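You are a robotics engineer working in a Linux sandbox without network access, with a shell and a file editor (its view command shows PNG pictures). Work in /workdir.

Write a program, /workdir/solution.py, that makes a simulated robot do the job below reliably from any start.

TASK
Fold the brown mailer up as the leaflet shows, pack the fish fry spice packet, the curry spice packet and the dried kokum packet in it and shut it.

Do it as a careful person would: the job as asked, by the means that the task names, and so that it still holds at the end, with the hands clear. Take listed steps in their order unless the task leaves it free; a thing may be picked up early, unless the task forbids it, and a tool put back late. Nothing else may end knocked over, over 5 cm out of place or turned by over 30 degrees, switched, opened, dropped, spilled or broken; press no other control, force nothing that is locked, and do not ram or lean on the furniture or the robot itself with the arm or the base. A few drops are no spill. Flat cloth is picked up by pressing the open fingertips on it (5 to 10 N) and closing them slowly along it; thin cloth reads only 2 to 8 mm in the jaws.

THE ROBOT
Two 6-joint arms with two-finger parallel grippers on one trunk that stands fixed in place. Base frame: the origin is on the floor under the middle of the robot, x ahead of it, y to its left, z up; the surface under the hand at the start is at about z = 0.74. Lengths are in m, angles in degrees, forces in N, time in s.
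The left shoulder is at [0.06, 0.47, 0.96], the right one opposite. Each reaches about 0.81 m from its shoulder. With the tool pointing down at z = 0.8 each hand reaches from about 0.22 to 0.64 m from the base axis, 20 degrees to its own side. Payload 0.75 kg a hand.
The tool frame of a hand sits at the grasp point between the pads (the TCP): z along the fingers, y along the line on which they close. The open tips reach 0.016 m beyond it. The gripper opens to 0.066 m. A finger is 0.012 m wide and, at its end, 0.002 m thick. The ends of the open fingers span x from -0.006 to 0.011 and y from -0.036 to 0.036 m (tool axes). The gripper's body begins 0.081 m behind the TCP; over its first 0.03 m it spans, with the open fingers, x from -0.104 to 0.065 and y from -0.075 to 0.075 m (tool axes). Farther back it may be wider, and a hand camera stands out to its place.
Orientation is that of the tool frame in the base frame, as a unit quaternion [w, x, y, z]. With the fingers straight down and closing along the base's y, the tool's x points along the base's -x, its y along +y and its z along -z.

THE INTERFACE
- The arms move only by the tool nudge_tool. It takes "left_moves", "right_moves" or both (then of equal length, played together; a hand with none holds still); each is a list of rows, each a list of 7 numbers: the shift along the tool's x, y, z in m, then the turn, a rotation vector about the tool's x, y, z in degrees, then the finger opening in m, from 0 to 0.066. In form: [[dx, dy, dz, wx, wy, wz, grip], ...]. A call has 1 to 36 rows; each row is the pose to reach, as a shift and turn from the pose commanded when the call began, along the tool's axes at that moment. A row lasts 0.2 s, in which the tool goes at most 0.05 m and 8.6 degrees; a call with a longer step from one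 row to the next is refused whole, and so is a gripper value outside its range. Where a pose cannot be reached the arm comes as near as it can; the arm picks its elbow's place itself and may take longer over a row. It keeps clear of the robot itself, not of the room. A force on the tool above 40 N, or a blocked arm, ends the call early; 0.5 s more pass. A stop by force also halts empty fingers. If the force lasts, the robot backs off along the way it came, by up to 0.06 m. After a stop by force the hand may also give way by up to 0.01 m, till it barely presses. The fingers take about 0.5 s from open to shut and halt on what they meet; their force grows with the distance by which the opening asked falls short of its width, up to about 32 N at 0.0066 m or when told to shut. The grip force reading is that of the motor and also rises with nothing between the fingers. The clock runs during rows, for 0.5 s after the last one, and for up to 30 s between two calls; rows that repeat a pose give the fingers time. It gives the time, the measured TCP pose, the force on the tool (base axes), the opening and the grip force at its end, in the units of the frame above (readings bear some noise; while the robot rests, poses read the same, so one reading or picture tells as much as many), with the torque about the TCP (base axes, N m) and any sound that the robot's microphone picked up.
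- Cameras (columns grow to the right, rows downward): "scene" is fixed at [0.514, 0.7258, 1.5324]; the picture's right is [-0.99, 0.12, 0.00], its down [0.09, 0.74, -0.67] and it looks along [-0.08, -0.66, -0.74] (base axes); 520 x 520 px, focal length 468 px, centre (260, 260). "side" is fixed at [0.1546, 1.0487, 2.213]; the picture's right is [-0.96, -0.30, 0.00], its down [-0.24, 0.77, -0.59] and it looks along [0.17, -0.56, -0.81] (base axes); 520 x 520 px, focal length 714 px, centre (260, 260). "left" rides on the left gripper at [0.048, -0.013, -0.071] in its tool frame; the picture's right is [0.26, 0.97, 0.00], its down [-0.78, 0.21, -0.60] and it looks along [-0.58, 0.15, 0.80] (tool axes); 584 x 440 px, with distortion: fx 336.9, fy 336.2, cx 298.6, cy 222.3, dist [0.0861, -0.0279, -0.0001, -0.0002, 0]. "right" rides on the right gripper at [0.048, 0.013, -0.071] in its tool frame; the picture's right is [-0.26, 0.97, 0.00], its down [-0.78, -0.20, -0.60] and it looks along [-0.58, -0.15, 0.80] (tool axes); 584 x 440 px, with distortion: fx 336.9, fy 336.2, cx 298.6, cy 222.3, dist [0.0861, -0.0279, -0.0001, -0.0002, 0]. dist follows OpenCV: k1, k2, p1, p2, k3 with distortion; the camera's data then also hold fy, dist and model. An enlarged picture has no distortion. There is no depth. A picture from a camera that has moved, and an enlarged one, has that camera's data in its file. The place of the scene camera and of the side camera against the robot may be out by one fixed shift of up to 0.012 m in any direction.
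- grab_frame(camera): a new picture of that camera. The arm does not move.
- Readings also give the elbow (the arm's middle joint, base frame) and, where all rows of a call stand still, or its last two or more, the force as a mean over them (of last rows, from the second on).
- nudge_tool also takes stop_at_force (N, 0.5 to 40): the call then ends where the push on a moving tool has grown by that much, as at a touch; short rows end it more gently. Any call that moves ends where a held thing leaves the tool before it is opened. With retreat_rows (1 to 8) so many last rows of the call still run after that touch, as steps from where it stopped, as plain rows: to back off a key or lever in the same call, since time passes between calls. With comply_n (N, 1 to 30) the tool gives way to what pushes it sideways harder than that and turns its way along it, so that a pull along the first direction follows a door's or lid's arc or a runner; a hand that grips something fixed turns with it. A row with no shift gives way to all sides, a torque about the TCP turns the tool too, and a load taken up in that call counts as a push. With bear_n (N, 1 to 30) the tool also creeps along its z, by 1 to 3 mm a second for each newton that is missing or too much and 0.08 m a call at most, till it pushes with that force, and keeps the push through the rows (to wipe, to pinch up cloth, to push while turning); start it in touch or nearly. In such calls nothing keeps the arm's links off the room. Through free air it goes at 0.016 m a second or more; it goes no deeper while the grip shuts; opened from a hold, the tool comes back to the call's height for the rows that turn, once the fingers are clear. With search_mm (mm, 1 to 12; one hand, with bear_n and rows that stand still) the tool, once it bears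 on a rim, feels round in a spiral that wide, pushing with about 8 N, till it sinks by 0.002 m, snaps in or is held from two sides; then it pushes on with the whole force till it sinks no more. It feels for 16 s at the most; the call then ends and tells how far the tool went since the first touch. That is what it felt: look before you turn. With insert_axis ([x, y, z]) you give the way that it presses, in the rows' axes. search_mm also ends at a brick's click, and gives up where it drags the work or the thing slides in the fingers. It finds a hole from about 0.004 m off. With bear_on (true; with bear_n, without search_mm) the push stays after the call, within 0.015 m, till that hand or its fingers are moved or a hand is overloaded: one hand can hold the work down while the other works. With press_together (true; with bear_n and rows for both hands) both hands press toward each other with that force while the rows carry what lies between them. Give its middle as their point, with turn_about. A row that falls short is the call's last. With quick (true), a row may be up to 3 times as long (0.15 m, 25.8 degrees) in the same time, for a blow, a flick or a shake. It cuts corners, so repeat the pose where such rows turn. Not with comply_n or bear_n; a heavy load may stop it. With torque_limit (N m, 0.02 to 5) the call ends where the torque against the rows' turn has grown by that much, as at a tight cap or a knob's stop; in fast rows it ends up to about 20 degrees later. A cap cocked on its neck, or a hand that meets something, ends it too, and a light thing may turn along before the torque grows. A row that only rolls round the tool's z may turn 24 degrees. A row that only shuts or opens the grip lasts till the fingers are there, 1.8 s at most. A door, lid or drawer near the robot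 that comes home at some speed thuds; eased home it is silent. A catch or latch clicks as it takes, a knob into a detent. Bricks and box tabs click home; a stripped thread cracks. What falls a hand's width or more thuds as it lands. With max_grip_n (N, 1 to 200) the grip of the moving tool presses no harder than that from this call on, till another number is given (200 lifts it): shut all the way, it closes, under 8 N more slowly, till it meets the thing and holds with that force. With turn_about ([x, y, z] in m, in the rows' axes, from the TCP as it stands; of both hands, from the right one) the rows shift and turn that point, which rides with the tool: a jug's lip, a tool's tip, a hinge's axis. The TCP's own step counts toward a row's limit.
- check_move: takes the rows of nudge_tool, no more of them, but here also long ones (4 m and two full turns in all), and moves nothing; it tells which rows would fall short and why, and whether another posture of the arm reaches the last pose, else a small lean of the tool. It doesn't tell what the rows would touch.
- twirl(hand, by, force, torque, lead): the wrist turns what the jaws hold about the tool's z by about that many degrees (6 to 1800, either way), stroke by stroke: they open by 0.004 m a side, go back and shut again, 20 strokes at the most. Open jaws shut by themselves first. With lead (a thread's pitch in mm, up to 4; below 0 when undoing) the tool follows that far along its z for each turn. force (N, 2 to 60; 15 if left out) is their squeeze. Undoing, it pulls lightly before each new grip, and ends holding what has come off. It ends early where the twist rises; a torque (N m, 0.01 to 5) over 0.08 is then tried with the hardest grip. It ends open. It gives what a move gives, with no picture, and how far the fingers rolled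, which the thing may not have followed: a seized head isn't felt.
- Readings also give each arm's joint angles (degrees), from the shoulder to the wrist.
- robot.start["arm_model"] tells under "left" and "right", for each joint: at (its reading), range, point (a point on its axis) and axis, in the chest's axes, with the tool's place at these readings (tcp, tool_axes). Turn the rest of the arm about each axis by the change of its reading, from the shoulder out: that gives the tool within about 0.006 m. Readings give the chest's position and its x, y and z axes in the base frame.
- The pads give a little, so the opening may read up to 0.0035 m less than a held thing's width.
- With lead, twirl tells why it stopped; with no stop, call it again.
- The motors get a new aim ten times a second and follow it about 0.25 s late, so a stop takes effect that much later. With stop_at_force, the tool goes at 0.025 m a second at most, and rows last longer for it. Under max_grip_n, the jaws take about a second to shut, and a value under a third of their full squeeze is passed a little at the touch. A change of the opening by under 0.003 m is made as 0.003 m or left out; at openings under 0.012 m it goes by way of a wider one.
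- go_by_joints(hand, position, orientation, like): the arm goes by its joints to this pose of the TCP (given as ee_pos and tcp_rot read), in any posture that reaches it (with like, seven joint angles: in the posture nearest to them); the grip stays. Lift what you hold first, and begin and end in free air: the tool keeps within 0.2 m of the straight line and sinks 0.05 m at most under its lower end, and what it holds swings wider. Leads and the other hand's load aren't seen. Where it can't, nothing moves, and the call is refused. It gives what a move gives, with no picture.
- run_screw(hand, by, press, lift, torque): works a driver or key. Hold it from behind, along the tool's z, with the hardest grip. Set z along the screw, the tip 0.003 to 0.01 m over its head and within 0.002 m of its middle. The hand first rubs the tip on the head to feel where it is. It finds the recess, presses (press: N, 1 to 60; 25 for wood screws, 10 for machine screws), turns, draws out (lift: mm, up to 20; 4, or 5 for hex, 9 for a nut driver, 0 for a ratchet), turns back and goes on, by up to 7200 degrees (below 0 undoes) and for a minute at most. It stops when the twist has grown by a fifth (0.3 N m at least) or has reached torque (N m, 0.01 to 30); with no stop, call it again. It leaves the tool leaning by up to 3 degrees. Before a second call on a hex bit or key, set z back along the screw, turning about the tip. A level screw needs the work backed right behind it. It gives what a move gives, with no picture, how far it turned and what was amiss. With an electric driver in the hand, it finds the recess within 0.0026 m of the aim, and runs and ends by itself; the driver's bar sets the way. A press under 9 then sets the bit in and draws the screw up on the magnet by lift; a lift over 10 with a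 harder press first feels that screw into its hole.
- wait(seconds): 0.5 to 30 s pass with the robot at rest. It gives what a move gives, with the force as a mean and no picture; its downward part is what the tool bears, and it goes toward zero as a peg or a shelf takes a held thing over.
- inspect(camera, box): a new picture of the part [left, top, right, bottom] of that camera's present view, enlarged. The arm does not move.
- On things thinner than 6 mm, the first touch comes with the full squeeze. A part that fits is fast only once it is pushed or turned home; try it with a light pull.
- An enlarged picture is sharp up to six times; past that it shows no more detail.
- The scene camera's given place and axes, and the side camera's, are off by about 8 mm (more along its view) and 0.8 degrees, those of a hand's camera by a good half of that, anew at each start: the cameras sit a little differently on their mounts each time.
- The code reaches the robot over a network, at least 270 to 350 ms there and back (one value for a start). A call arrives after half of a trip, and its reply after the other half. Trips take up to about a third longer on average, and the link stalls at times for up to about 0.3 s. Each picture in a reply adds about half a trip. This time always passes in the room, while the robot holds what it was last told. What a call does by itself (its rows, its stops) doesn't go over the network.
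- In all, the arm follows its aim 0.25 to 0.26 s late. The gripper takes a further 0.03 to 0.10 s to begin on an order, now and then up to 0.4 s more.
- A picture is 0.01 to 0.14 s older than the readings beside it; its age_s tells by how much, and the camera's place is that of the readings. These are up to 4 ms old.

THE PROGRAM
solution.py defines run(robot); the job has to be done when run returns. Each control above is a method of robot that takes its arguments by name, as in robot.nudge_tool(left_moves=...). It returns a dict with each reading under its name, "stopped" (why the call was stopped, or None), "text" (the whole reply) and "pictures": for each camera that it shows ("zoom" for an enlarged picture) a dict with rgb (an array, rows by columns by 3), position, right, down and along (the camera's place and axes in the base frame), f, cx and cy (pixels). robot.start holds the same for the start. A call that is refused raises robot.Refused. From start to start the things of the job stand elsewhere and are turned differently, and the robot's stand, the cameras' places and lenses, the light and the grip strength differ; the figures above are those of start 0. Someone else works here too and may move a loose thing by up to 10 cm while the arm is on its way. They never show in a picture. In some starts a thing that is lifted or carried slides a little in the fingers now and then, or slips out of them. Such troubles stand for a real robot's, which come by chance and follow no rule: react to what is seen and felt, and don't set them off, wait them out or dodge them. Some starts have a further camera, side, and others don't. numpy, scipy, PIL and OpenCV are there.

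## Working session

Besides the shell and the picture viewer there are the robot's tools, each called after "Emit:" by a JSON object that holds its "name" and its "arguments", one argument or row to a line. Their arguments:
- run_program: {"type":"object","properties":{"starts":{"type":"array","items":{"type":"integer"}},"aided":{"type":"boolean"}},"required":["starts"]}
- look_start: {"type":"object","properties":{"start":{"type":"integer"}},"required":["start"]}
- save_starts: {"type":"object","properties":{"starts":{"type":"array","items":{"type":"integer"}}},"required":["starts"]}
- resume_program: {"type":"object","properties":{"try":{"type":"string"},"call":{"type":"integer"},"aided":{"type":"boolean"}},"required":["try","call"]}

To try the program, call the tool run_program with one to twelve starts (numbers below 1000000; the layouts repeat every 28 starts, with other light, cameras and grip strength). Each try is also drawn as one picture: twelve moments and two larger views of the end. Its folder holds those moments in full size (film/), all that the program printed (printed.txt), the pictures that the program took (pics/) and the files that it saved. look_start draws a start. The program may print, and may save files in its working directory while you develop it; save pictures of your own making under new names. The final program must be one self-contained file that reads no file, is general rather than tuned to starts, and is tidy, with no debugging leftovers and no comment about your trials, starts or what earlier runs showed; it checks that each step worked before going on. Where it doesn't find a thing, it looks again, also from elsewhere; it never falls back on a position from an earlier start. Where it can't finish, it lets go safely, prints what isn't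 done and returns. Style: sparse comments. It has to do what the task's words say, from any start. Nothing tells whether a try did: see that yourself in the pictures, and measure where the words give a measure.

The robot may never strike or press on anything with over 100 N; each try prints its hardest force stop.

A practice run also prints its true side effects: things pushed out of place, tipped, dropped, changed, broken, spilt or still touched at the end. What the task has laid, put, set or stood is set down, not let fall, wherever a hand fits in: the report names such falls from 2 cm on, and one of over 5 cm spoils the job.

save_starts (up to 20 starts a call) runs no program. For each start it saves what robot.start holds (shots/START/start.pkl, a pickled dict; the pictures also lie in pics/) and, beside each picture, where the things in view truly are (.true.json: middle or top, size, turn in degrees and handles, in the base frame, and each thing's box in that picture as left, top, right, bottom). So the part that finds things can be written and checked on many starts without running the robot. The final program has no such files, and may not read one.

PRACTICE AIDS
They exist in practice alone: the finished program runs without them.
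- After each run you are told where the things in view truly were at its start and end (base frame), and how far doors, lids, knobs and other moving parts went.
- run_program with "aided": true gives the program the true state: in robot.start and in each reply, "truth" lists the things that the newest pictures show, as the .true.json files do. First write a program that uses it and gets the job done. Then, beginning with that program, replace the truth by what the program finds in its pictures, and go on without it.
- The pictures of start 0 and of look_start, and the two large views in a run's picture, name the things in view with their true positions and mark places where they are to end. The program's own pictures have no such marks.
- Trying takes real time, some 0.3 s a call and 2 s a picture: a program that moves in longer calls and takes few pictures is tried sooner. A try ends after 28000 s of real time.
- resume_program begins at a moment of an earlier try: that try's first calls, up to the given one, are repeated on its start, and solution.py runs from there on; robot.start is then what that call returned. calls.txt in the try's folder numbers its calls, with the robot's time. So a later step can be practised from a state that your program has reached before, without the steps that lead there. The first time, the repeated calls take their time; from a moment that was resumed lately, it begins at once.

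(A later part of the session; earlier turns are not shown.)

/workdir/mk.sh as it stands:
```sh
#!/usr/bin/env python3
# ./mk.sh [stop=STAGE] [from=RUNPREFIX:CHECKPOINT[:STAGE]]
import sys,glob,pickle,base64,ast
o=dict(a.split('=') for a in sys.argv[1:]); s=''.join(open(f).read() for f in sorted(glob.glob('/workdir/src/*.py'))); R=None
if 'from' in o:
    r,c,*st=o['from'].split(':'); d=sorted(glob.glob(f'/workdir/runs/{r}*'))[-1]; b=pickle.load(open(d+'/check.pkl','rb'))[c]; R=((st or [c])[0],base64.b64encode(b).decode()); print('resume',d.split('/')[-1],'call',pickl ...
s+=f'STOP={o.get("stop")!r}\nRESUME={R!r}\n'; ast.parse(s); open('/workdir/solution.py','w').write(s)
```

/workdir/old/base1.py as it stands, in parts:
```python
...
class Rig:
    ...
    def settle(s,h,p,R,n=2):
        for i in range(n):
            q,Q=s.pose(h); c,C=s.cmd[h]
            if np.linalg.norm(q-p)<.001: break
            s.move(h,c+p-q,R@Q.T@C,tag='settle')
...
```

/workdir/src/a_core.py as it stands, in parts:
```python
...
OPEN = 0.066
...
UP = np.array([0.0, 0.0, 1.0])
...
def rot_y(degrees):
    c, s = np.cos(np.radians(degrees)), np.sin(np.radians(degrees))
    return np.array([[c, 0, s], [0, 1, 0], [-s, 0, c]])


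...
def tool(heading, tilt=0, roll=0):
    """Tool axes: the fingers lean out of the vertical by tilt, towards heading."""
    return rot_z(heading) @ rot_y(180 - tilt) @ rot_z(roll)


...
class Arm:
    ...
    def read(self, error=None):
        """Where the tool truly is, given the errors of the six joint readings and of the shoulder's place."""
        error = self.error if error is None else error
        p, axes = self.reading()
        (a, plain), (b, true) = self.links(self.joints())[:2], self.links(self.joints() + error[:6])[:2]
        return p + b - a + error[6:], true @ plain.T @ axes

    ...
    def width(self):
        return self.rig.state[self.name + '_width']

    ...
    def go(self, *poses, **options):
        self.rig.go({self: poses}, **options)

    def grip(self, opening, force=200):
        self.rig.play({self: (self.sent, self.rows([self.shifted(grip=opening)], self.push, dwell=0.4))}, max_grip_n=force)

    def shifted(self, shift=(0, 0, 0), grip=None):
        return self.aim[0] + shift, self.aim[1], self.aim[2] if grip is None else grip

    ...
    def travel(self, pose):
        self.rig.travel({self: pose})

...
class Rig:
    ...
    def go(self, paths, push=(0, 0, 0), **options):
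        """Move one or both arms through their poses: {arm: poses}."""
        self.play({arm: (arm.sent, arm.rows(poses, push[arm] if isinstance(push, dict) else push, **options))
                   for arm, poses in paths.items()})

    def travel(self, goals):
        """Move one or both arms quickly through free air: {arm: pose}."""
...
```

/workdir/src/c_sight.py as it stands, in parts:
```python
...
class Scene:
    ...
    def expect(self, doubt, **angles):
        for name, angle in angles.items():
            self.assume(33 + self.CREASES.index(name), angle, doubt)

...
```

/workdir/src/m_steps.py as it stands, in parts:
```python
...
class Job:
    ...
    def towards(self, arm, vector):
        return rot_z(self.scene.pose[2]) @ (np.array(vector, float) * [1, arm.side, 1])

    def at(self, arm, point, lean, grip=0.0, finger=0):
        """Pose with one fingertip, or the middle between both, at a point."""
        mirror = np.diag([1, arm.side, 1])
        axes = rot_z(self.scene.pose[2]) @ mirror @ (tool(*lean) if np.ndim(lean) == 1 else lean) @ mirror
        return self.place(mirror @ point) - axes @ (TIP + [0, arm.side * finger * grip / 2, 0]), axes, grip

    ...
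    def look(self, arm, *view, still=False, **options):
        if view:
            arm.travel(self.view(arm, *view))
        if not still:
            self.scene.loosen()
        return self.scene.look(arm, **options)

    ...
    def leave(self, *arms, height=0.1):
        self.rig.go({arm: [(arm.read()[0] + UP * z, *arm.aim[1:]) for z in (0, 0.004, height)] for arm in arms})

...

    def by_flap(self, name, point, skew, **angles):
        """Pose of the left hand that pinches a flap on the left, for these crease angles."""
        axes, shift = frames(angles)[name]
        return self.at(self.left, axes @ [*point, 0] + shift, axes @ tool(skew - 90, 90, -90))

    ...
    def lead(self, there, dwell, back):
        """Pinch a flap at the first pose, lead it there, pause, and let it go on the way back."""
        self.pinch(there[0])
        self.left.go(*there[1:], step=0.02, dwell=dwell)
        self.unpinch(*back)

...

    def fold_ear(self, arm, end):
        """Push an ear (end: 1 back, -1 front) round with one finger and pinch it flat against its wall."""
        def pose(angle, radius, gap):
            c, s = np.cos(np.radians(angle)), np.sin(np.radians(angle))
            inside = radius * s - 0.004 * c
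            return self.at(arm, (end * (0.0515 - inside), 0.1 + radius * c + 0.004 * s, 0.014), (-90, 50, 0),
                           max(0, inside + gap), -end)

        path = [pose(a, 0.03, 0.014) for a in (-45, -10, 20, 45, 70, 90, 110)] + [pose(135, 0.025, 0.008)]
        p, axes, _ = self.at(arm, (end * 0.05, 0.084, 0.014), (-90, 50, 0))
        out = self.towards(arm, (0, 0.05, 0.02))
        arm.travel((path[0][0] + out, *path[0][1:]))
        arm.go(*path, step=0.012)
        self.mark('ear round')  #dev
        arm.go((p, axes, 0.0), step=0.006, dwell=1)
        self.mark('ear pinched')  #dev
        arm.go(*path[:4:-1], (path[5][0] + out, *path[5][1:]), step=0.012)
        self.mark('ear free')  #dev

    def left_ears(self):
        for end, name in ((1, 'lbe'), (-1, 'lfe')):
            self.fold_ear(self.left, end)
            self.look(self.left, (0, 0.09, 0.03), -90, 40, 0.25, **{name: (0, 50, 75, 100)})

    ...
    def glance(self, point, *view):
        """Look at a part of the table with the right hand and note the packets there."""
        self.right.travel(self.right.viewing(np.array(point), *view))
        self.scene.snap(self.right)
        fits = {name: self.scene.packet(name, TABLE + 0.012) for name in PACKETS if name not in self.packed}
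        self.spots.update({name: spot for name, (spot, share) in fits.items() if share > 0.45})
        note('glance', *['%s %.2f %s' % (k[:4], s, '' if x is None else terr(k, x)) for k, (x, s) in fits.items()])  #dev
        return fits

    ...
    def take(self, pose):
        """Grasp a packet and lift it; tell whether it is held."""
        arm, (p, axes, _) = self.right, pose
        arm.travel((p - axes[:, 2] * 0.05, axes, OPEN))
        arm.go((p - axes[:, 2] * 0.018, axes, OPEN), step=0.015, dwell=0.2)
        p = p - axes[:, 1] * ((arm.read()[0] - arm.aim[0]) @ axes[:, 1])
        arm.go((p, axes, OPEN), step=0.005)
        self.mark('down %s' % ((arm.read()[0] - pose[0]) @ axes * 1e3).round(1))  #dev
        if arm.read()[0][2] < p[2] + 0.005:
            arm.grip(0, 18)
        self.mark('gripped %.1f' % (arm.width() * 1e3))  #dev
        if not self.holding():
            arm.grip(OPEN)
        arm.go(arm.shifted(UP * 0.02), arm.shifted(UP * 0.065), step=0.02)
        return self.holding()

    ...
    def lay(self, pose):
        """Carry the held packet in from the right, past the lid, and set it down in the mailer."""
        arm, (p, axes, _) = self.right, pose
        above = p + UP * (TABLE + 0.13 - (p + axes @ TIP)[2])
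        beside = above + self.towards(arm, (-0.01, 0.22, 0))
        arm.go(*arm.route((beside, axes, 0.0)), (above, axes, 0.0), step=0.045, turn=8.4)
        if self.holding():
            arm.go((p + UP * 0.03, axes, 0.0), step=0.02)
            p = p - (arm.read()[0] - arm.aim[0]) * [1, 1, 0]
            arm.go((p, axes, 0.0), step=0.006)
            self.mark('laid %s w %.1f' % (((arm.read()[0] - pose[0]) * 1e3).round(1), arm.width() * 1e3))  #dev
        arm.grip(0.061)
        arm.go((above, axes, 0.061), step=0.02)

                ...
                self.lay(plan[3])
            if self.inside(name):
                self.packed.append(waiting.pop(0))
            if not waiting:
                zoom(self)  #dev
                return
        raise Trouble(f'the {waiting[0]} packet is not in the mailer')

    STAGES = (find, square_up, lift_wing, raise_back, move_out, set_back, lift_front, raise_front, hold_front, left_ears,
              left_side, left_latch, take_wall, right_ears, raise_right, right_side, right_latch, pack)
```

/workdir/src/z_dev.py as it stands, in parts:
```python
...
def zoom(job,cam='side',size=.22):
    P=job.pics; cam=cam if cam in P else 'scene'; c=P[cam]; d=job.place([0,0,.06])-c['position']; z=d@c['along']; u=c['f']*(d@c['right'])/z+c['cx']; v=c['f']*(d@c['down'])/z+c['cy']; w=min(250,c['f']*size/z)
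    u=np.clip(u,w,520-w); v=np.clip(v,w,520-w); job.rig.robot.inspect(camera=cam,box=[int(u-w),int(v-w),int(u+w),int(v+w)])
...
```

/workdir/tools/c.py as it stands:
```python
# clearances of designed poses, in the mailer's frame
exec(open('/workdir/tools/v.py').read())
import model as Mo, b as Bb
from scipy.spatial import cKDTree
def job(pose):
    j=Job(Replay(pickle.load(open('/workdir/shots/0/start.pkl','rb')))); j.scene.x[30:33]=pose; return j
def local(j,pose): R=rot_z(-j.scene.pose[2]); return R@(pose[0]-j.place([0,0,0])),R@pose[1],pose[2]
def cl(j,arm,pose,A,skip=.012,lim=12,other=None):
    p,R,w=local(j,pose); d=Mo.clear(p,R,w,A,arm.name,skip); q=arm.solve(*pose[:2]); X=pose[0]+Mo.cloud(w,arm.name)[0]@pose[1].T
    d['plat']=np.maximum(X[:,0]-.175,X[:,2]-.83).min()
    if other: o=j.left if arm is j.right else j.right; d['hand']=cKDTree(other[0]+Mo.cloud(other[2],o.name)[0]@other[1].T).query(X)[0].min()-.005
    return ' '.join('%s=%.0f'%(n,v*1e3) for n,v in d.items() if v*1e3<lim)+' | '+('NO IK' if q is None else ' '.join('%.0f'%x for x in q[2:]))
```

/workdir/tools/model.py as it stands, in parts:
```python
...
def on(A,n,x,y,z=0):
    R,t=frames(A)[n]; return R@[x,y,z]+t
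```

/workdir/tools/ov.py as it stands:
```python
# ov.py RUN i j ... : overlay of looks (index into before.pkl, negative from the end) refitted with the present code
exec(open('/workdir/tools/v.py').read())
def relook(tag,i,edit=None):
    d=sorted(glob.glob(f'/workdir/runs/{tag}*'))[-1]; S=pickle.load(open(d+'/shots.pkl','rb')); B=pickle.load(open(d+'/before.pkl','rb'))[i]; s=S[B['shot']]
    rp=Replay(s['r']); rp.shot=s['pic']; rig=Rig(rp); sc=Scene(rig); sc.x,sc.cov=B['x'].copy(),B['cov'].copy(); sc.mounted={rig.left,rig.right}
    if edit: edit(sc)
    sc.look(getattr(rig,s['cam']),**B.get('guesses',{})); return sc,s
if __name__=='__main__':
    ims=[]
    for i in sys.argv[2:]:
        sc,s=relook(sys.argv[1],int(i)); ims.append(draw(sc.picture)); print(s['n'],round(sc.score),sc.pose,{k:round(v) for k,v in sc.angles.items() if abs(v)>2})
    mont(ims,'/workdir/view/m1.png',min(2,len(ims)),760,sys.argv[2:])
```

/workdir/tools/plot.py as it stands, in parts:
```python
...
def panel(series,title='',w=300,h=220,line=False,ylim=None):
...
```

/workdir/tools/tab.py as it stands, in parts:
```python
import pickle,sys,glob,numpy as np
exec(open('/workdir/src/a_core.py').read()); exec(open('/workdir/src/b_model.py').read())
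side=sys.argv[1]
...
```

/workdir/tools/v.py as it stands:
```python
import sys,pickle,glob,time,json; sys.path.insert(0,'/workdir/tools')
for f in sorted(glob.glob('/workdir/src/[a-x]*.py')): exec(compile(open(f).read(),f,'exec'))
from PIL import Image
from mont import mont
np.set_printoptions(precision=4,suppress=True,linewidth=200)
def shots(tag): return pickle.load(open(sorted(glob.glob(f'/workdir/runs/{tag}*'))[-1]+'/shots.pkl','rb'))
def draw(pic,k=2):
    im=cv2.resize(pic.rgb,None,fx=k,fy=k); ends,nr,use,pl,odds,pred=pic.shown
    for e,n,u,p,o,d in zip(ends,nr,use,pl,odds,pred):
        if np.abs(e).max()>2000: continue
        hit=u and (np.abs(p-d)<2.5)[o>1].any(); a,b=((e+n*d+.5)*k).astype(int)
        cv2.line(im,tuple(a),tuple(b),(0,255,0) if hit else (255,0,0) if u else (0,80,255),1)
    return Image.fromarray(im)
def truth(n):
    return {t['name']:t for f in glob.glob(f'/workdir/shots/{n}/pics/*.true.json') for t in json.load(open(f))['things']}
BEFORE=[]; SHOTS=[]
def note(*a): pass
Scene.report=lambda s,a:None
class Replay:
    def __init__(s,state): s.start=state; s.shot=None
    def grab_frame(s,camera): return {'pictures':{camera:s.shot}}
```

View /workdir/view/m1.png

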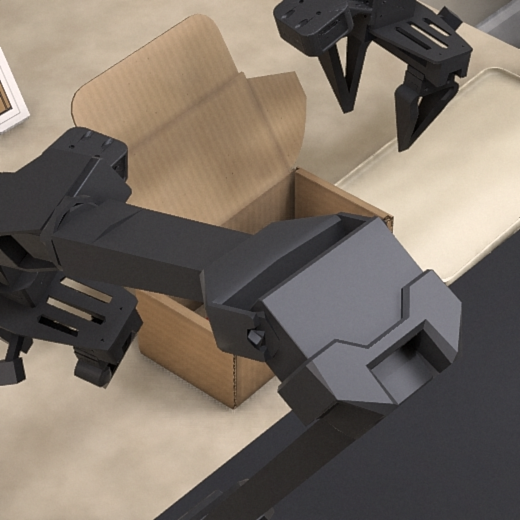

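```bash
cd /workdir && python3 - <<'E'
s=open('src/a_core.py').read()
s=s.replace('''    def grip(self, opening''','''    def settle(self):
        """Work off an error that friction has left, by stepping aside and back."""
        error = self.read()[0] - self.aim[0]
        if np.linalg.norm(error) > 0.002:
            self.go(self.shifted(-error * 0.005 / np.linalg.norm(error)), self.aim, step=0.003)

    def grip(self, opening''')
open('src/a_core.py','w').write(s)
s=open('src/m_steps.py').read()
s=s.replace("        p = p - axes[:, 1] * ((arm.read()[0] - arm.aim[0]) @ axes[:, 1])\n","        arm.settle()\n")
s=s.replace("            p = p - (arm.read()[0] - arm.aim[0]) * [1, 1, 0]\n","            arm.settle()\n")
s=s.replace("if share > 0.45})","if share > (0.7 if name in self.spots else 0.45)})").replace("self.spots.update({name: spot for name, (spot, share) in fits.items() if share","self.spots.update({name: spot for name, (spot, share) in fits.items()\n                           if share")
a=s.index("    def fold_ear("); b=s.index("    def left_ears(")
s=s[:a]+'''    def fold_in(self, arm, crease, axes, finger):
        """Push a side flap round its crease with one finger and pinch it flat against its panel."""
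        def pose(inside, outside, grip, finger):
            return self.at(arm, crease + axes @ [inside, outside, 0], axes @ tool(-90, 50, 0), grip, finger)

        def station(angle, radius, gap):
            c, s = np.cos(np.radians(angle)), np.sin(np.radians(angle))
            inside = radius * s - 0.004 * c
            return pose(finger * inside, radius * c + 0.004 * s, max(0, inside + gap), finger)

        path = [station(a, 0.03, 0.014) for a in (-45, -10, 20, 45, 70, 90, 110)] + [station(135, 0.025, 0.008)]
        out = self.towards(arm, (0, 0.05, 0.02))
        arm.travel((path[0][0] + out, *path[0][1:]))
        arm.go(*path, step=0.012)
        self.mark('flap round')  #dev
        arm.go(pose(finger * 0.0015, -0.016, 0.0, 0), step=0.006, dwell=1)
        self.mark('flap pinched %.1f' % (arm.width() * 1e3))  #dev
        arm.go(*path[:4:-1], (path[5][0] + out, *path[5][1:]), step=0.012)
        self.mark('flap free')  #dev

    def fold_ear(self, arm, end):
        """Fold an ear in; end is 1 for the back one and -1 for the front one."""
        self.fold_in(arm, np.array([end * 0.0515, 0.1, 0.014]), np.eye(3), -end)

'''+s[b:]
a=s.index("    STAGES = (")
s=s[:a]+'''    def hold_wall(self, arm):
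        self.hold(arm, (-0.015, 0.091, 0.072), (-75, 55, 0), 12)

    def fold_tuck(self):
        def by_tuck(*stations):
            return [self.by_flap('tuck', (0.264, 0.066), 0, back=89, lid=lid, tuck=tuck) for lid, tuck in stations]

        self.hold_wall(self.right)
        self.look(self.left, (0.08, 0.03, 0.13), -45, 65, 0.3)
        lid, tuck = self.scene.angles['lid'], self.scene.angles['tuck']
        self.lead(by_tuck((lid, tuck), (lid + 6, 30), (-18, 60), (-10, 95), (-3, 130)), 2, by_tuck((-5, 100), (-6, 78)))
        self.scene.expect(10, lid=-8, lwing=-5)
        self.look(self.left, (0.04, 0.03, 0.12), -55, 70, 0.3, tuck=(0, 45, 70, 90))
        zoom(self)  #dev

    def fold_wing(self, arm):
        now = self.scene.angles
        self.fold_in(arm, on(now, 'lid', 0.168, 0.0924), rot_y(90 - now['back'] - now['lid']), -1)
        self.scene.expect(8, lid=now['lid'])
        self.look(arm, (0.04, 0.05, 0.11), -55, 70, 0.28, **{arm.name[0] + 'wing': (0, 60, 80, 100)})

    def left_wing(self):
        self.fold_wing(self.left)
        self.leave(self.right, height=0.03)

    def right_wing(self):
        self.hold_wall(self.left)
        self.look(self.right, (0.04, 0.05, 0.11), -55, 70, 0.28)
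        self.fold_wing(self.right)
        self.leave(self.left, height=0.03)
        zoom(self)  #dev

    def ridge(self, lid, tuck, on_lid, on_tuck, gap=0.0):
        """Pose of the left hand with one fingertip on the lid's outer face and the other on the tuck flap's."""
        angles = {'back': 89, 'lid': lid, 'tuck': tuck}
        a, b = (on(angles, name, 0.224 + x, 0.02, -0.003 - gap) for name, x in (('lid', -on_lid), ('tuck', on_tuck)))
        lean = rot_y(-np.degrees(np.arctan2(a[2] - b[2], a[0] - b[0]))) @ tool(-90, 35, 0)
        return self.at(self.left, a, lean, min(OPEN, np.linalg.norm(a - b)), 1)

    def on_lid(self, lid, back, turn):
        return self.at(self.left, on({'back': 89, 'lid': lid}, 'lid', 0.224 - back, 0.02, -0.004),
                       rot_y(turn) @ tool(-90, 35, 0), OPEN, 1)

    def shut(self):
        arm = self.left
        self.look(arm, (0.02, 0.05, 0.11), -65, 65, 0.28)
        lid, tuck = self.scene.angles['lid'], self.scene.angles['tuck']
        p, axes, grip = self.ridge(lid, tuck, 0.02, 0.035, 0.007)
        arm.travel((p - 0.06 * axes[:, 2] + UP * 0.03, axes, grip))
        arm.go((p - 0.03 * axes[:, 2], axes, grip), (p, axes, grip), step=0.015)
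        self.mark('astride')  #dev
        for station in ((15, tuck, 0.025, 0.036), (28, 95, 0.032, 0.038), (38, 116, 0.038, 0.038), (46, 116, 0.04, 0.038), (54, 114, 0.04, 0.038)):
            arm.go(self.ridge(*station), step=0.006, turn=4)
            self.mark(station)  #dev
        for station in ((56, 0.04, -10), (70, 0.035, 0), (84, 0.025, 8), (91, 0.02, 10)):
            arm.go(self.on_lid(*station), step=0.006, turn=4)
            self.mark(station)  #dev
        arm.go(arm.aim, push=-UP * 8, dwell=2)
        self.mark('pressed %d' % self.rig.clicks)  #dev
        self.leave(arm)
        self.mark('left')  #dev
        self.scene.expect(5, tuck=90, lwing=92, rwing=92)
        self.look(arm, (0, 0.03, 0.07), -55, 55, 0.28, lid=(30, 60, 75, 90))
        zoom(self)  #dev

'''+s[a:].replace("right_latch, pack)","right_latch, pack,\n              fold_tuck, left_wing, right_wing, shut)")
open('src/m_steps.py','w').write(s)
E
cat > /tmp/t.py <<'E'
exec(open('/workdir/tools/c.py').read())
A=dict(front=90,back=89,lid=-32,rwing=-10,**{s+k:v for s in 'lr' for k,v in dict(out=90,top=82,fe=90,be=90).items()},lin=98,rin=98)
j=job((.33,.11,2)); L,R=j.left,j.right
hold=j.at(R,(-0.015, 0.091, 0.072), (-75, 55, 0)); print('hold',cl(j,R,hold,A))
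for lid,t in ((-32,0),(-26,30),(-18,60),(-10,95),(-3,130)):
    print(lid,t,cl(j,L,j.by_flap('tuck',(.264,.066),0,back=89,lid=lid,tuck=t),dict(A,lid=lid,tuck=t),other=hold))
A.update(lid=-8,tuck=72)
for arm in (L,R):
  ax=rot_y(9); c=on(A,'lid',.168,.0924)
  for a in (-45,20,90,135):
    cs,sn=np.cos(np.radians(a)),np.sin(np.radians(a)); i=.03*sn-.004*cs
    print(arm.name,a,cl(j,arm,j.at(arm,c+ax@[-i,.03*cs+.004*sn,0],ax@tool(-90,50,0),max(0,i+.014),-1),dict(A,**{arm.name[0]+'wing':max(a,0)})))
A.update(lwing=97,rwing=97)
for st in ((-8,72,.02,.035,.007),(15,72,.025,.036),(28, 95, 0.032, 0.038), (38, 116, 0.038, 0.038), (46, 116, 0.04, 0.038), (54, 114, 0.04, 0.038)):
    B=dict(A,lid=st[0],tuck=st[1]); p=j.ridge(*st); print(st,'w %.3f'%p[2],(on(B,'tuck',.292,0)*1e3).round(),cl(j,L,p,B,lim=6))
for st in ((56, 0.04, -10), (70, 0.035, 0), (84, 0.025, 8), (91, 0.02, 10)):
    print(st,cl(j,L,j.on_lid(*st),dict(A,lid=st[0],tuck=np.interp(st[0],(56,90),(110,90))),skip=0,lim=6))
E
python3 /tmp/t.py
```

```text
hold rfe=5 rout=-1 rtop=-0 rin=5 | 112 133 24 -149
-32 0 tuck=-1 lwing=6 | 109 100 82 -111
-26 30 tuck=-1 lwing=3 | 118 102 82 -150
-18 60 tuck=-1 lwing=-1 | 126 104 83 167
-10 95 tuck=-1 lwing=-1 | 131 106 84 116
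-3 130 tuck=-1 lwing=-1 | 131 107 85 69
left -45 lwing=4 | 115 65 58 -116
left 20 lwing=-1 | 120 65 58 -118
left 90 lwing=4 | 121 68 55 -117
left 135 lwing=4 | 118 69 53 -115
right -45 rwing=4 | 82 63 49 -89
right 20 rwing=-1 | 89 66 47 -93
right 90 rwing=4 | 87 65 45 -90
right 135 rwing=4 | 81 63 45 -85
(-8, 72, 0.02, 0.035, 0.007) w 0.057 [  8.   0. 204.]  | 74 54 96 -56
(15, 72, 0.025, 0.036) w 0.053 [-39.   0. 176.]  | 97 49 73 -69
(28, 95, 0.032, 0.038) w 0.052 [-50.   0. 127.] lid=6 | 113 47 48 -80
(38, 116, 0.038, 0.038) w 0.045 [-38.   0.  93.] lid=5 tuck=5 | 123 51 28 -90
(46, 116, 0.04, 0.038) w 0.046 [-39.   0.  81.] lid=5 tuck=5 | 128 58 19 -98
(54, 114, 0.04, 0.038) w 0.048 [-42.   0.  68.] lid=6 tuck=5 | 132 81 10 -123
(56, 0.04, -10) lid=1 | 130 63 18 -102
(70, 0.035, 0) lid=1 | 127 59 28 -94
(84, 0.025, 8) lid=1 | 126 60 34 -92
(91, 0.02, 10) lid=0 | 126 62 35 -94
```

```bash
cd /workdir && python3 - <<'E'
s=open('src/m_steps.py').read()
s=s.replace("def by_flap(self, name, point, skew, **angles):","def by_flap(self, name, point, skew, roll=-90, **angles):").replace("axes @ tool(skew - 90, 90, -90))","axes @ tool(skew - 90, 90, roll))")
s=s.replace("(0.264, 0.066), 0, back=89","(0.264, 0.066), 0, 90, back=89")
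s=s.replace("b[0]))) @ tool(-90, 35, 0)","b[0]))) @ tool(-90, np.interp(lid, (0, 40), (35, 8)), 0)").replace("rot_y(turn) @ tool(-90, 35, 0)","rot_y(turn) @ tool(-90, 8, 0)")
open('src/m_steps.py','w').write(s)
E
sed -i 's/(.264,.066),0,/(.264,.066),0,90,/' /tmp/t.py; python3 /tmp/t.py | grep -v '^[lr]'; ./mk.sh from=061:end:fold_tuck
```

```text
hold rfe=5 rout=-1 rtop=-0 rin=5 | 112 133 24 -149
-32 0 tuck=-1 | 110 101 83 68
-26 30 tuck=-1 | 117 102 82 29
-18 60 tuck=-1 | 125 104 83 -14
-10 95 tuck=-1 lwing=3 | 130 106 84 -63
-3 130 lid=8 tuck=-1 lwing=-1 | 130 106 85 -110
(-8, 72, 0.02, 0.035, 0.007) w 0.057 [  8.   0. 204.]  | 74 54 96 -56
(15, 72, 0.025, 0.036) w 0.053 [-39.   0. 176.]  | 89 40 80 -61
(28, 95, 0.032, 0.038) w 0.052 [-50.   0. 127.]  | 100 22 60 -55
(38, 116, 0.038, 0.038) w 0.045 [-38.   0.  93.]  | 106 2 48 -38
(46, 116, 0.04, 0.038) w 0.046 [-39.   0.  81.]  | 109 -7 43 -29
(54, 114, 0.04, 0.038) w 0.048 [-42.   0.  68.]  | 114 -19 37 -16
(56, 0.04, -10) lid=2 | 112 -6 42 -27
(70, 0.035, 0) lid=2 | 108 6 48 -38
(84, 0.025, 8) lid=2 | 107 14 53 -44
(91, 0.02, 10) lid=2 | 107 16 53 -45
resume 061_start23 call 261
```

Emit:
{"name": "resume_program", "arguments": {
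  "try": "061_start23",
  "call": 261,
  "aided": true
}}

```text
start 23: the program ran to its end; ended at 583 s after 53 calls; force stops 0; side effects: none; picture: runs/062_start23/film.png
truly, at the start (base frame, m): brown mailer middle [0.397, 0.313, 0.741], turned -111.0 degrees; fish fry spice packet middle [0.327, -0.259, 0.752], turned 6.0 degrees; brown mailer inside top [0.4, 0.312, 0.743], turned -111.0 degrees; curry spice packet middle [0.322, -0.164, 0.752], turned -1.0 degrees; dried kokum packet middle [0.317, -0.069, 0.752], turned 5.0 degrees; narrow parcel tray middle [0.322, -0.164, 0.745], turned 3.0 degrees; brown mailer right front ear middle [0.272, 0.23, 0.741], turned to -0.0 degrees (shut 90.0, open 0.0); brown mailer right outer wall middle [0.347, 0.183, 0.741], turned to -0.0 degrees (shut 90.0, open 0.0); brown mailer right inner wall middle [0.319, 0.109, 0.741], turned to 0.0 degrees (shut 90.0, open 0.0); brown mailer front wall middle [0.315, 0.345, 0.741], turned to -0.0 degrees (shut 90.0, open 0.0); brown mailer right wall top middle [0.332, 0.145, 0.741], turned to 0.0 degrees (shut 90.0, open 0.0); brown mailer right back ear middle [0.434, 0.168, 0.741], turned to 0.0 degrees (shut 90.0, open 0.0); brown mailer back wall middle [0.479, 0.282, 0.741], turned to -0.0 degrees (shut 90.0, open 0.0); brown mailer left front ear middle [0.359, 0.459, 0.741], turned to -0.0 degrees (shut 90.0, open 0.0); brown mailer right lid wing middle [0.516, 0.141, 0.741], turned to 0.0 degrees (shut 90.0, open 0.0); brown mailer left outer wall middle [0.446, 0.444, 0.741], turned to -0.0 degrees (shut 90.0, open 0.0)
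truly, at the end (base frame, m): brown mailer middle [0.294, 0.099, 0.741], turned -83.0 degrees; fish fry spice packet middle [0.295, 0.101, 0.751], turned 102.0 degrees; brown mailer inside top [0.298, 0.1, 0.743], turned -83.0 degrees; curry spice packet middle [0.295, 0.094, 0.767], turned -83.0 degrees; dried kokum packet middle [0.293, 0.091, 0.783], turned -83.0 degrees; brown mailer left lid wing middle [0.293, 0.219, 0.847], turned to -2.9 degrees (shut 90.0, open 0.0); brown mailer right lid wing middle [0.323, -0.016, 0.849], turned to -8.6 degrees (shut 90.0, open 0.0); brown mailer left wall top middle [0.281, 0.199, 0.814], turned to 94.8 degrees (shut 90.0, open 0.0); brown mailer right wall top middle [0.306, 0.0, 0.814], turned to 94.8 degrees (shut 90.0, open 0.0); brown mailer tuck flap middle [0.236, 0.092, 0.869], turned to 56.7 degrees (shut 90.0, open 0.0); brown mailer left front ear middle [0.253, 0.195, 0.777], turned to 89.5 degrees (shut 90.0, open 0.0); brown mailer left outer wall middle [0.281, 0.202, 0.778], turned to 89.7 degrees (shut 90.0, open 0.0); brown mailer left inner wall middle [0.282, 0.195, 0.778], turned to 85.0 degrees (shut 90.0, open 0.0); brown mailer right outer wall middle [0.306, -0.003, 0.778], turned to 89.7 degrees (shut 90.0, open 0.0); brown mailer right inner wall middle [0.306, 0.004, 0.778], turned to 84.6 degrees (shut 90.0, open 0.0); brown mailer lid middle [0.305, 0.101, 0.847], turned to 49.1 degrees (shut 90.0, open 0.0)
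truly, parts that move: brown mailer right front ear turns from 90 (shut) to 0 (open) degrees: -0 at the start, -0 to 89.5 on the way, 89.5 at the end; brown mailer right outer wall turns from 90 (shut) to 0 (open) degrees: -0 at the start, -0 to 90 on the way, 89.7 at the end; brown mailer right inner wall turns from 90 (shut) to 0 (open) degrees: 0 at the start, 0 to 98.4 on the way, 84.6 at the end; brown mailer front wall turns from 90 (shut) to 0 (open) degrees: -0 at the start, -0 to 90.1 on the way, 90 at the end; brown mailer right wall top turns from 90 (shut) to 0 (open) degrees: 0 at the start, 0 to 95.1 on the way, 94.8 at the end; brown mailer right back ear turns from 90 (shut) to 0 (open) degrees: 0 at the start, 0 to 89.5 on the way, 89.5 at the end; brown mailer back wall turns from 90 (shut) to 0 (open) degrees: -0 at the start, -0 to 91.1 on the way, 91 at the end; brown mailer left front ear turns from 90 (shut) to 0 (open) degrees: -0 at the start, -0 to 89.5 on the way, 89.5 at the end
```

```bash
cd /workdir && ./nt | sed -E 's/ ([lr](fe|be|in|top|out)|front|back)=[^ ]*//g'; ./zm l -4
```

```text
== 062_start23
261 480s >> fold_tuck
266 look l 66 0 -2 1.3 lid=-31(-32) tuck=-4 lwing=-2(-3) rwing=-9(-10)
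269 pinched 1.9 | 328 98 0 2/0 lid=-31 lwing=-3 rwing=-10 tuck=-3
270 farthest | 329 98 -1 2/0 lid=-3 lwing=-13 rwing=-10 tuck=128
275 look l 86/94/104/103 2 -2 1.7 lid=-20(-16) tuck=76(72) lwing=-22(-3)? rwing=-8(-10)
276 512s >> left_wing
278 flap round | 331 96 0 1/0 lid=7 lwing=20 rwing=-10 tuck=71
279 flap pinched .0 | 330 96 -1 1/0 lwing=18 rwing=-10 tuck=71
280 flap free | 319 99 1 7/1 lwing=17 rwing=-10
282 look l 76/62/63/55 5 -4 -.2 tuck=70(71) lwing=14(16) rwing=-10(-10)
283 528s >> right_wing
288 look r 122 5 -4 .8 tuck=73(71) lwing=13(16) rwing=-9(-10)
290 flap round | 318 97 -1 7/0 lid=21 lwing=16 rwing=16 tuck=70
291 flap pinched .0 | 318 97 -1 7/0 lid=14 lwing=16 rwing=9 tuck=70
292 flap free | 310 95 -1 2/0 lid=8 lwing=16 rwing=5 tuck=70
294 look r 92/85/68/65 6 -3 1.5 lid=4(4) tuck=71(70) lwing=19(16)
296 553s >> shut
298 look l 96 6 -2 .6 lid=4(4) tuck=69(70) lwing=17(16)
300 astride | 309 97 -1 2/0 lid=4 lwing=16 tuck=70
301 (15, np.float64(68.77069522483121), .025, .036) | 309 97 -1 2/0 lid=10 lwing=16 tuck=74
302 (28, 95, .032, .038) | 309 97 -1 2/0 lid=25 lwing=16 tuck=98
303 (38, 116, .038, .038) | 310 97 -1 2/0 lid=31 lwing=16 tuck=117
304 (46, 116, .04, .038) | 310 97 -1 2/0 lid=35 lwing=12 tuck=120
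305 (54, 114, .04, .038) | 309 97 -1 2/0 lid=41 lwing=6 tuck=120
306 (56, .04, -10) | 309 97 -1 2/0 lid=40 lwing=8 tuck=104
307 (70, .035, 0) | 309 97 -1 2/0 lid=55 lwing=-2 tuck=78
308 (84, .025, 8) | 303 97 0 4/0 lid=73 lwing=-15 rwing=-15 tuck=71
309 (91, .02, 10) | 300 98 0 5/0 lid=82 lwing=-22 rwing=-21 tuck=69
310 pressed 0 | 299 98 -1 5/0 lid=85 lwing=-23 rwing=-23 tuck=56
311 left | 294 99 -1 7/0 lid=49 lwing=-3 rwing=-9 tuck=57
313 look l -7/4/2/-2 21 -4 -4.4 lid=90(49)? tuck=90(57)? lwing=92(-3)? rwing=92(-9)?
314 582s >> end
4
```

View /workdir/view/m1.png

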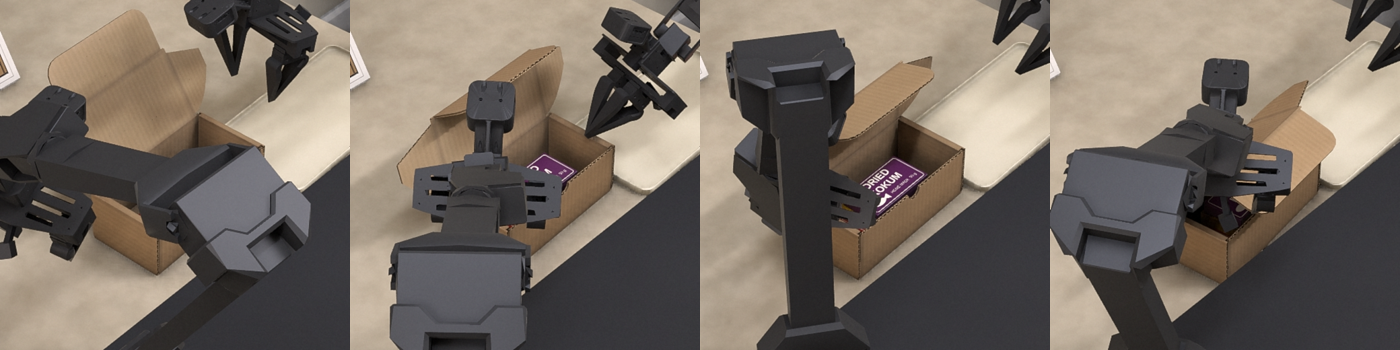

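```bash
cd /workdir && python3 - <<'E'
s=open('src/m_steps.py').read()
s=s.replace("def fold_in(self, arm, crease, axes, finger):","def fold_in(self, arm, crease, axes, finger, radii):")
s=s.replace("path = [station(a, 0.03, 0.014) for a in (-45, -10, 20, 45, 70, 90, 110)] + [station(135, 0.025, 0.008)]",
"path = [station(a, np.interp(a, (45, 110), radii), 0.014) for a in (-45, -10, 20, 45, 70, 90, 110)]\n        path.append(station(135, radii[1] - 0.005, 0.008))")
s=s.replace("np.eye(3), -end)","np.eye(3), -end, (0.03, 0.03))")
s=s.replace("""        self.fold_in(arm, on(now, 'lid', 0.168, 0.0924), rot_y(90 - now['back'] - now['lid']), -1)""",
"""        lid = max(now['lid'] + 4, 3)
        self.fold_in(arm, on({**now, 'lid': lid}, 'lid', 0.172, 0.0924), rot_y(90 - now['back'] - lid), -1, (0.052, 0.036))""")
s=s.replace("(lid + 6, 30), (-18, 60), (-10, 95), (-3, 130)), 2, by_tuck((-5, 100), (-6, 78)))","(lid + 10, 30), (-8, 60), (4, 95), (16, 130)), 3, by_tuck((8, 100), (3, 75)))")
s=s.replace("self.scene.expect(10, lid=-8, lwing=-5)","self.scene.expect(8, lid=3, lwing=-5)")
s=s.replace("        arm.go(*path, step=0.012)\n        self.mark('flap round')  #dev","        for k in range(2, len(path)): arm.go(*path[0 if k == 2 else k:k + 1], step=0.012); self.mark(k)  #dev")
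open('src/m_steps.py','w').write(s)
E
./mk.sh from=061:end:fold_tuck stop=shut
```

```text
resume 061_start23 call 261
```

Emit:
{"name": "resume_program", "arguments": {
  "try": "061_start23",
  "call": 261,
  "aided": true
}}

```text
start 23: the program ran to its end; ended at 570 s after 46 calls; force stops 0; side effects: none; picture: runs/063_start23/film.png
truly, at the start (base frame, m): brown mailer middle [0.397, 0.313, 0.741], turned -111.0 degrees; fish fry spice packet middle [0.327, -0.259, 0.752], turned 6.0 degrees; brown mailer inside top [0.4, 0.312, 0.743], turned -111.0 degrees; curry spice packet middle [0.322, -0.164, 0.752], turned -1.0 degrees; dried kokum packet middle [0.317, -0.069, 0.752], turned 5.0 degrees; narrow parcel tray middle [0.322, -0.164, 0.745], turned 3.0 degrees; brown mailer right front ear middle [0.272, 0.23, 0.741], turned to -0.0 degrees (shut 90.0, open 0.0); brown mailer right outer wall middle [0.347, 0.183, 0.741], turned to -0.0 degrees (shut 90.0, open 0.0); brown mailer right inner wall middle [0.319, 0.109, 0.741], turned to 0.0 degrees (shut 90.0, open 0.0); brown mailer front wall middle [0.315, 0.345, 0.741], turned to -0.0 degrees (shut 90.0, open 0.0); brown mailer right wall top middle [0.332, 0.145, 0.741], turned to 0.0 degrees (shut 90.0, open 0.0); brown mailer right back ear middle [0.434, 0.168, 0.741], turned to 0.0 degrees (shut 90.0, open 0.0); brown mailer back wall middle [0.479, 0.282, 0.741], turned to -0.0 degrees (shut 90.0, open 0.0); brown mailer left front ear middle [0.359, 0.459, 0.741], turned to -0.0 degrees (shut 90.0, open 0.0); brown mailer right lid wing middle [0.516, 0.141, 0.741], turned to 0.0 degrees (shut 90.0, open 0.0); brown mailer left outer wall middle [0.446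, 0.444, 0.741], turned to -0.0 degrees (shut 90.0, open 0.0)
truly, at the end (base frame, m): brown mailer middle [0.331, 0.096, 0.741], turned -91.0 degrees; curry spice packet middle [0.331, 0.091, 0.767], turned -92.0 degrees; dried kokum packet middle [0.329, 0.088, 0.783], turned -91.0 degrees; brown mailer left lid wing middle [0.355, 0.186, 0.862], turned to 93.5 degrees (shut 90.0, open 0.0); brown mailer left wall top middle [0.333, 0.196, 0.814], turned to 93.6 degrees (shut 90.0, open 0.0); brown mailer left front ear middle [0.305, 0.197, 0.777], turned to 89.5 degrees (shut 90.0, open 0.0); brown mailer left inner wall middle [0.333, 0.193, 0.778], turned to 85.8 degrees (shut 90.0, open 0.0); brown mailer left outer wall middle [0.334, 0.2, 0.778], turned to 89.6 degrees (shut 90.0, open 0.0); brown mailer tuck flap middle [0.345, 0.096, 0.922], turned to 73.6 degrees (shut 90.0, open 0.0); brown mailer lid middle [0.38, 0.095, 0.864], turned to 2.5 degrees (shut 90.0, open 0.0); brown mailer front wall middle [0.28, 0.097, 0.778], turned to 89.5 degrees (shut 90.0, open 0.0); brown mailer right lid wing middle [0.351, 0.005, 0.862], turned to 92.9 degrees (shut 90.0, open 0.0); brown mailer back wall middle [0.383, 0.095, 0.778], turned to 90.5 degrees (shut 90.0, open 0.0); brown mailer right wall top middle [0.329, -0.004, 0.814], turned to 93.8 degrees (shut 90.0, open 0.0); brown mailer right outer wall middle [0.329, -0.007, 0.778], turned to 89.6 degrees (shut 90.0, open 0.0); brown mailer right inner wall middle [0.329, 0.0, 0.778], turned to 85.6 degrees (shut 90.0, open 0.0)
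truly, parts that move: brown mailer right front ear turns from 90 (shut) to 0 (open) degrees: -0 at the start, -0 to 89.5 on the way, 89.5 at the end; brown mailer right outer wall turns from 90 (shut) to 0 (open) degrees: -0 at the start, -0 to 89.7 on the way, 89.6 at the end; brown mailer right inner wall turns from 90 (shut) to 0 (open) degrees: 0 at the start, 0 to 98.3 on the way, 85.6 at the end; brown mailer front wall turns from 90 (shut) to 0 (open) degrees: -0 at the start, -0 to 89.5 on the way, 89.5 at the end; brown mailer right wall top turns from 90 (shut) to 0 (open) degrees: 0 at the start, 0 to 95.2 on the way, 93.8 at the end; brown mailer right back ear turns from 90 (shut) to 0 (open) degrees: 0 at the start, 0 to 89.5 on the way, 89.5 at the end; brown mailer back wall turns from 90 (shut) to 0 (open) degrees: -0 at the start, -0 to 91 on the way, 90.5 at the end; brown mailer left front ear turns from 90 (shut) to 0 (open) degrees: -0 at the start, -0 to 90 on the way, 89.5 at the end
```

```bash
cd /workdir && ./nt | sed -E 's/ ([lr](fe|be|in|top|out)|front|back)=[^ ]*//g'
```

```text
== 063_start23
261 480s >> fold_tuck
266 look l 66 1 -2 1.5 lid=-30(-32) tuck=-4 lwing=-3(-3) rwing=-10(-10)
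269 pinched 1.9 | 328 98 0 2/0 lid=-30 lwing=-3 rwing=-10 tuck=-3
271 farthest | 329 97 0 2/0 lid=15 lwing=-12 rwing=-10 tuck=129
276 look l 82/103/107/103 4 -2 .5 lid=4(3) tuck=73(74) lwing=-13(-3)? rwing=-9(-10)
277 515s >> left_wing
279 2 | 329 97 -1 2/0 lid=9 lwing=19 rwing=-10
280 3 | 329 97 -1 2/0 lid=10 lwing=38 rwing=-10
281 4 | 328 97 -1 2/0 lwing=65 rwing=-10
282 5 | 328 97 -1 2/0 lid=5 lwing=89 rwing=-10
283 6 | 328 97 -1 2/0 lwing=111 rwing=-10 tuck=74
284 7 | 328 97 -1 2/0 lid=-3 lwing=131 rwing=-10 tuck=74
285 flap pinched 4.8 | 328 97 -1 2/0 lid=7 lwing=172 rwing=-10 tuck=74
286 flap free | 328 97 -1 2/0 lid=3 lwing=94 rwing=-10
288 look l 104/106/113/114 4 -3 1.4 lid=2(3) tuck=76(74) lwing=97(94) rwing=-9(-10)
289 538s >> right_wing
294 look r 116 337 95 1.0 lid=4(4) tuck=74(74) lwing=98(94) rwing=-9(-10)
296 2 | lid=12 lwing=94 rwing=13 tuck=74
297 3 | lid=14 lwing=94 rwing=27 tuck=74
298 4 | lid=11 lwing=94 rwing=58 tuck=74
299 5 | lid=7 lwing=94 rwing=85 tuck=74
300 6 | lwing=94 rwing=108 tuck=74
301 7 | lid=-2 lwing=94 rwing=128 tuck=74
302 flap pinched 4.5 | lid=7 lwing=94 rwing=172 tuck=74
303 flap free | lid=3 lwing=94 rwing=93 tuck=74
305 look r 110/111/105/108 337 92 -.0 lid=2(3) tuck=74(74) lwing=97(94)? rwing=50(93)
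307 570s >> shut
```

```bash
cd /workdir && python3 tools/ov.py 063 -3 -1; ./mk.sh from=063:shut
```

```text
288 114 [0.3315 0.094  3.4407] {'front': 91, 'back': 90, 'lid': 2, 'tuck': 76, 'lfe': 99, 'lbe': 103, 'lout': 86, 'ltop': 86, 'lin': 96, 'lwing': 97, 'rfe': 99, 'rbe': 90, 'rout': 92, 'rtop': 84, 'rin': 102, 'rwing': -9}
305 111 [ 0.3365  0.0924 -0.0341] {'front': 90, 'back': 92, 'lid': 2, 'tuck': 74, 'lfe': 95, 'lbe': 98, 'lout': 86, 'ltop': 80, 'lin': 103, 'lwing': 97, 'rfe': 88, 'rbe': 91, 'rout': 98, 'rtop': 94, 'rin': 91, 'rwing': 50}
resume 063_start23 call 307
```

View /workdir/view/m1.png

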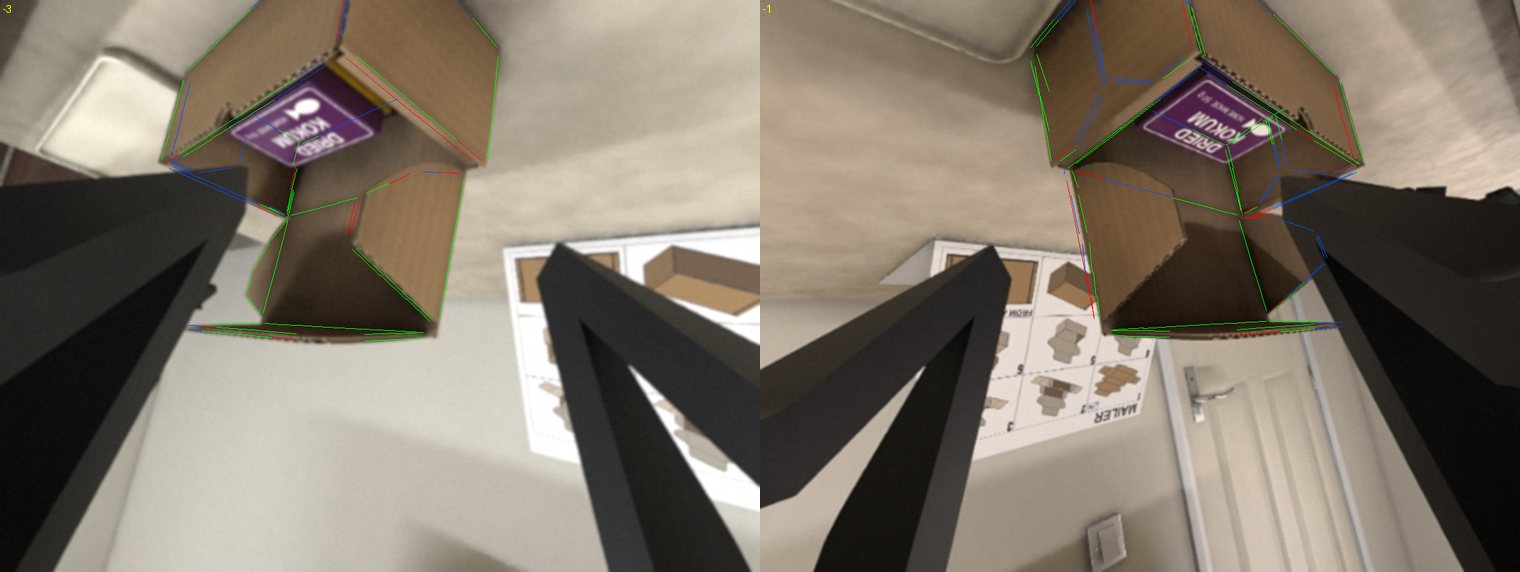

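Emit:
{"name": "resume_program", "arguments": {
  "try": "063_start23",
  "call": 307,
  "aided": true
}}

```text
start 23: the program ran to its end; ended at 600 s after 18 calls; force stops 0; side effects: none; picture: runs/064_start23/film.png
truly, at the start (base frame, m): brown mailer middle [0.397, 0.313, 0.741], turned -111.0 degrees; fish fry spice packet middle [0.327, -0.259, 0.752], turned 6.0 degrees; brown mailer inside top [0.4, 0.312, 0.743], turned -111.0 degrees; curry spice packet middle [0.322, -0.164, 0.752], turned -1.0 degrees; dried kokum packet middle [0.317, -0.069, 0.752], turned 5.0 degrees; narrow parcel tray middle [0.322, -0.164, 0.745], turned 3.0 degrees; brown mailer right front ear middle [0.272, 0.23, 0.741], turned to -0.0 degrees (shut 90.0, open 0.0); brown mailer right outer wall middle [0.347, 0.183, 0.741], turned to -0.0 degrees (shut 90.0, open 0.0); brown mailer right inner wall middle [0.319, 0.109, 0.741], turned to 0.0 degrees (shut 90.0, open 0.0); brown mailer front wall middle [0.315, 0.345, 0.741], turned to -0.0 degrees (shut 90.0, open 0.0); brown mailer right wall top middle [0.332, 0.145, 0.741], turned to 0.0 degrees (shut 90.0, open 0.0); brown mailer right back ear middle [0.434, 0.168, 0.741], turned to 0.0 degrees (shut 90.0, open 0.0); brown mailer back wall middle [0.479, 0.282, 0.741], turned to -0.0 degrees (shut 90.0, open 0.0); brown mailer left front ear middle [0.359, 0.459, 0.741], turned to -0.0 degrees (shut 90.0, open 0.0); brown mailer right lid wing middle [0.516, 0.141, 0.741], turned to 0.0 degrees (shut 90.0, open 0.0); brown mailer left outer wall middle [0.446, 0.444, 0.741], turned to -0.0 degrees (shut 90.0, open 0.0)
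truly, at the end (base frame, m): brown mailer middle [0.315, 0.102, 0.741], turned -88.0 degrees; fish fry spice packet middle [0.317, 0.103, 0.751], turned 97.0 degrees; curry spice packet middle [0.316, 0.096, 0.767], turned -89.0 degrees; dried kokum packet middle [0.315, 0.094, 0.783], turned -88.0 degrees; brown mailer left lid wing middle [0.307, 0.193, 0.825], turned to 91.9 degrees (shut 90.0, open 0.0); brown mailer left wall top middle [0.312, 0.202, 0.814], turned to 93.3 degrees (shut 90.0, open 0.0); brown mailer right lid wing middle [0.312, 0.011, 0.825], turned to 92.7 degrees (shut 90.0, open 0.0); brown mailer tuck flap middle [0.257, 0.101, 0.866], turned to 60.2 degrees (shut 90.0, open 0.0); brown mailer right wall top middle [0.317, 0.002, 0.814], turned to 93.5 degrees (shut 90.0, open 0.0); brown mailer left front ear middle [0.284, 0.201, 0.776], turned to 89.5 degrees (shut 90.0, open 0.0); brown mailer left outer wall middle [0.312, 0.206, 0.778], turned to 89.7 degrees (shut 90.0, open 0.0); brown mailer left inner wall middle [0.312, 0.198, 0.779], turned to 86.2 degrees (shut 90.0, open 0.0); brown mailer right outer wall middle [0.318, -0.001, 0.778], turned to 89.7 degrees (shut 90.0, open 0.0); brown mailer lid middle [0.326, 0.102, 0.846], turned to 49.7 degrees (shut 90.0, open 0.0); brown mailer right inner wall middle [0.317, 0.006, 0.778], turned to 85.9 degrees (shut 90.0, open 0.0); brown mailer front wall middle [0.264, 0.101, 0.778], turned to 90.9 degrees (shut 90.0, open 0.0)
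truly, parts that move: brown mailer right front ear turns from 90 (shut) to 0 (open) degrees: -0 at the start, -0 to 89.5 on the way, 89.5 at the end; brown mailer right outer wall turns from 90 (shut) to 0 (open) degrees: -0 at the start, -0 to 89.7 on the way, 89.7 at the end; brown mailer right inner wall turns from 90 (shut) to 0 (open) degrees: 0 at the start, 0 to 98.3 on the way, 85.9 at the end; brown mailer front wall turns from 90 (shut) to 0 (open) degrees: -0 at the start, -0 to 91.1 on the way, 90.9 at the end; brown mailer right wall top turns from 90 (shut) to 0 (open) degrees: 0 at the start, 0 to 95.2 on the way, 93.5 at the end; brown mailer right back ear turns from 90 (shut) to 0 (open) degrees: 0 at the start, 0 to 89.5 on the way, 89.5 at the end; brown mailer back wall turns from 90 (shut) to 0 (open) degrees: -0 at the start, -0 to 91.1 on the way, 91 at the end; brown mailer left front ear turns from 90 (shut) to 0 (open) degrees: -0 at the start, -0 to 90 on the way, 89.5 at the end
```

```bash
cd /workdir && ./nt | sed -E 's/ ([lr](fe|be|in|top|out)|front|back)=[^ ]*//g'
```

```text
== 064_start23
307 570s >> shut
309 look l 92 4 -5 1.2 tuck=71(74) lwing=97(92) rwing=52(93)?
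311 astride | 334 97 -1 -2/0 lwing=92 rwing=93 tuck=74
312 (15, np.float64(70.84374810736738), .025, .036) | 334 97 -1 -2/0 lid=11 lwing=92 rwing=93 tuck=76
313 (28, 95, .032, .038) | 334 97 -1 -2/0 lid=24 lwing=92 rwing=93 tuck=99
314 (38, 116, .038, .038) | 334 97 -1 -2/0 lid=31 lwing=92 rwing=93 tuck=118
315 (46, 116, .04, .038) | 334 97 -1 -2/0 lid=37 lwing=92 rwing=93 tuck=119
316 (54, 114, .04, .038) | 334 97 -1 -2/0 lid=43 lwing=92 rwing=93 tuck=120
317 (56, .04, -10) | 334 97 -1 -2/0 lid=41 lwing=92 rwing=93 tuck=103
318 (70, .035, 0) | 332 97 -1 -2/0 lid=56 lwing=92 rwing=93 tuck=77
319 (84, .025, 8) | 324 99 -1 0/0 lid=73 lwing=92 rwing=93 tuck=74
320 (91, .02, 10) | 319 99 -1 0/0 lid=83 lwing=92 rwing=93 tuck=69
321 pressed 0 | 319 100 -1 0/0 lid=85 lwing=92 rwing=93 tuck=61
322 left | 315 102 -1 2/0 lid=50 lwing=92 rwing=93 tuck=60
324 look l 1/15/7/-2 23 -10 -2.8 lid=90(50)? tuck=90(60)? lwing=92(92)? rwing=92(93)?
325 598s >> end
```

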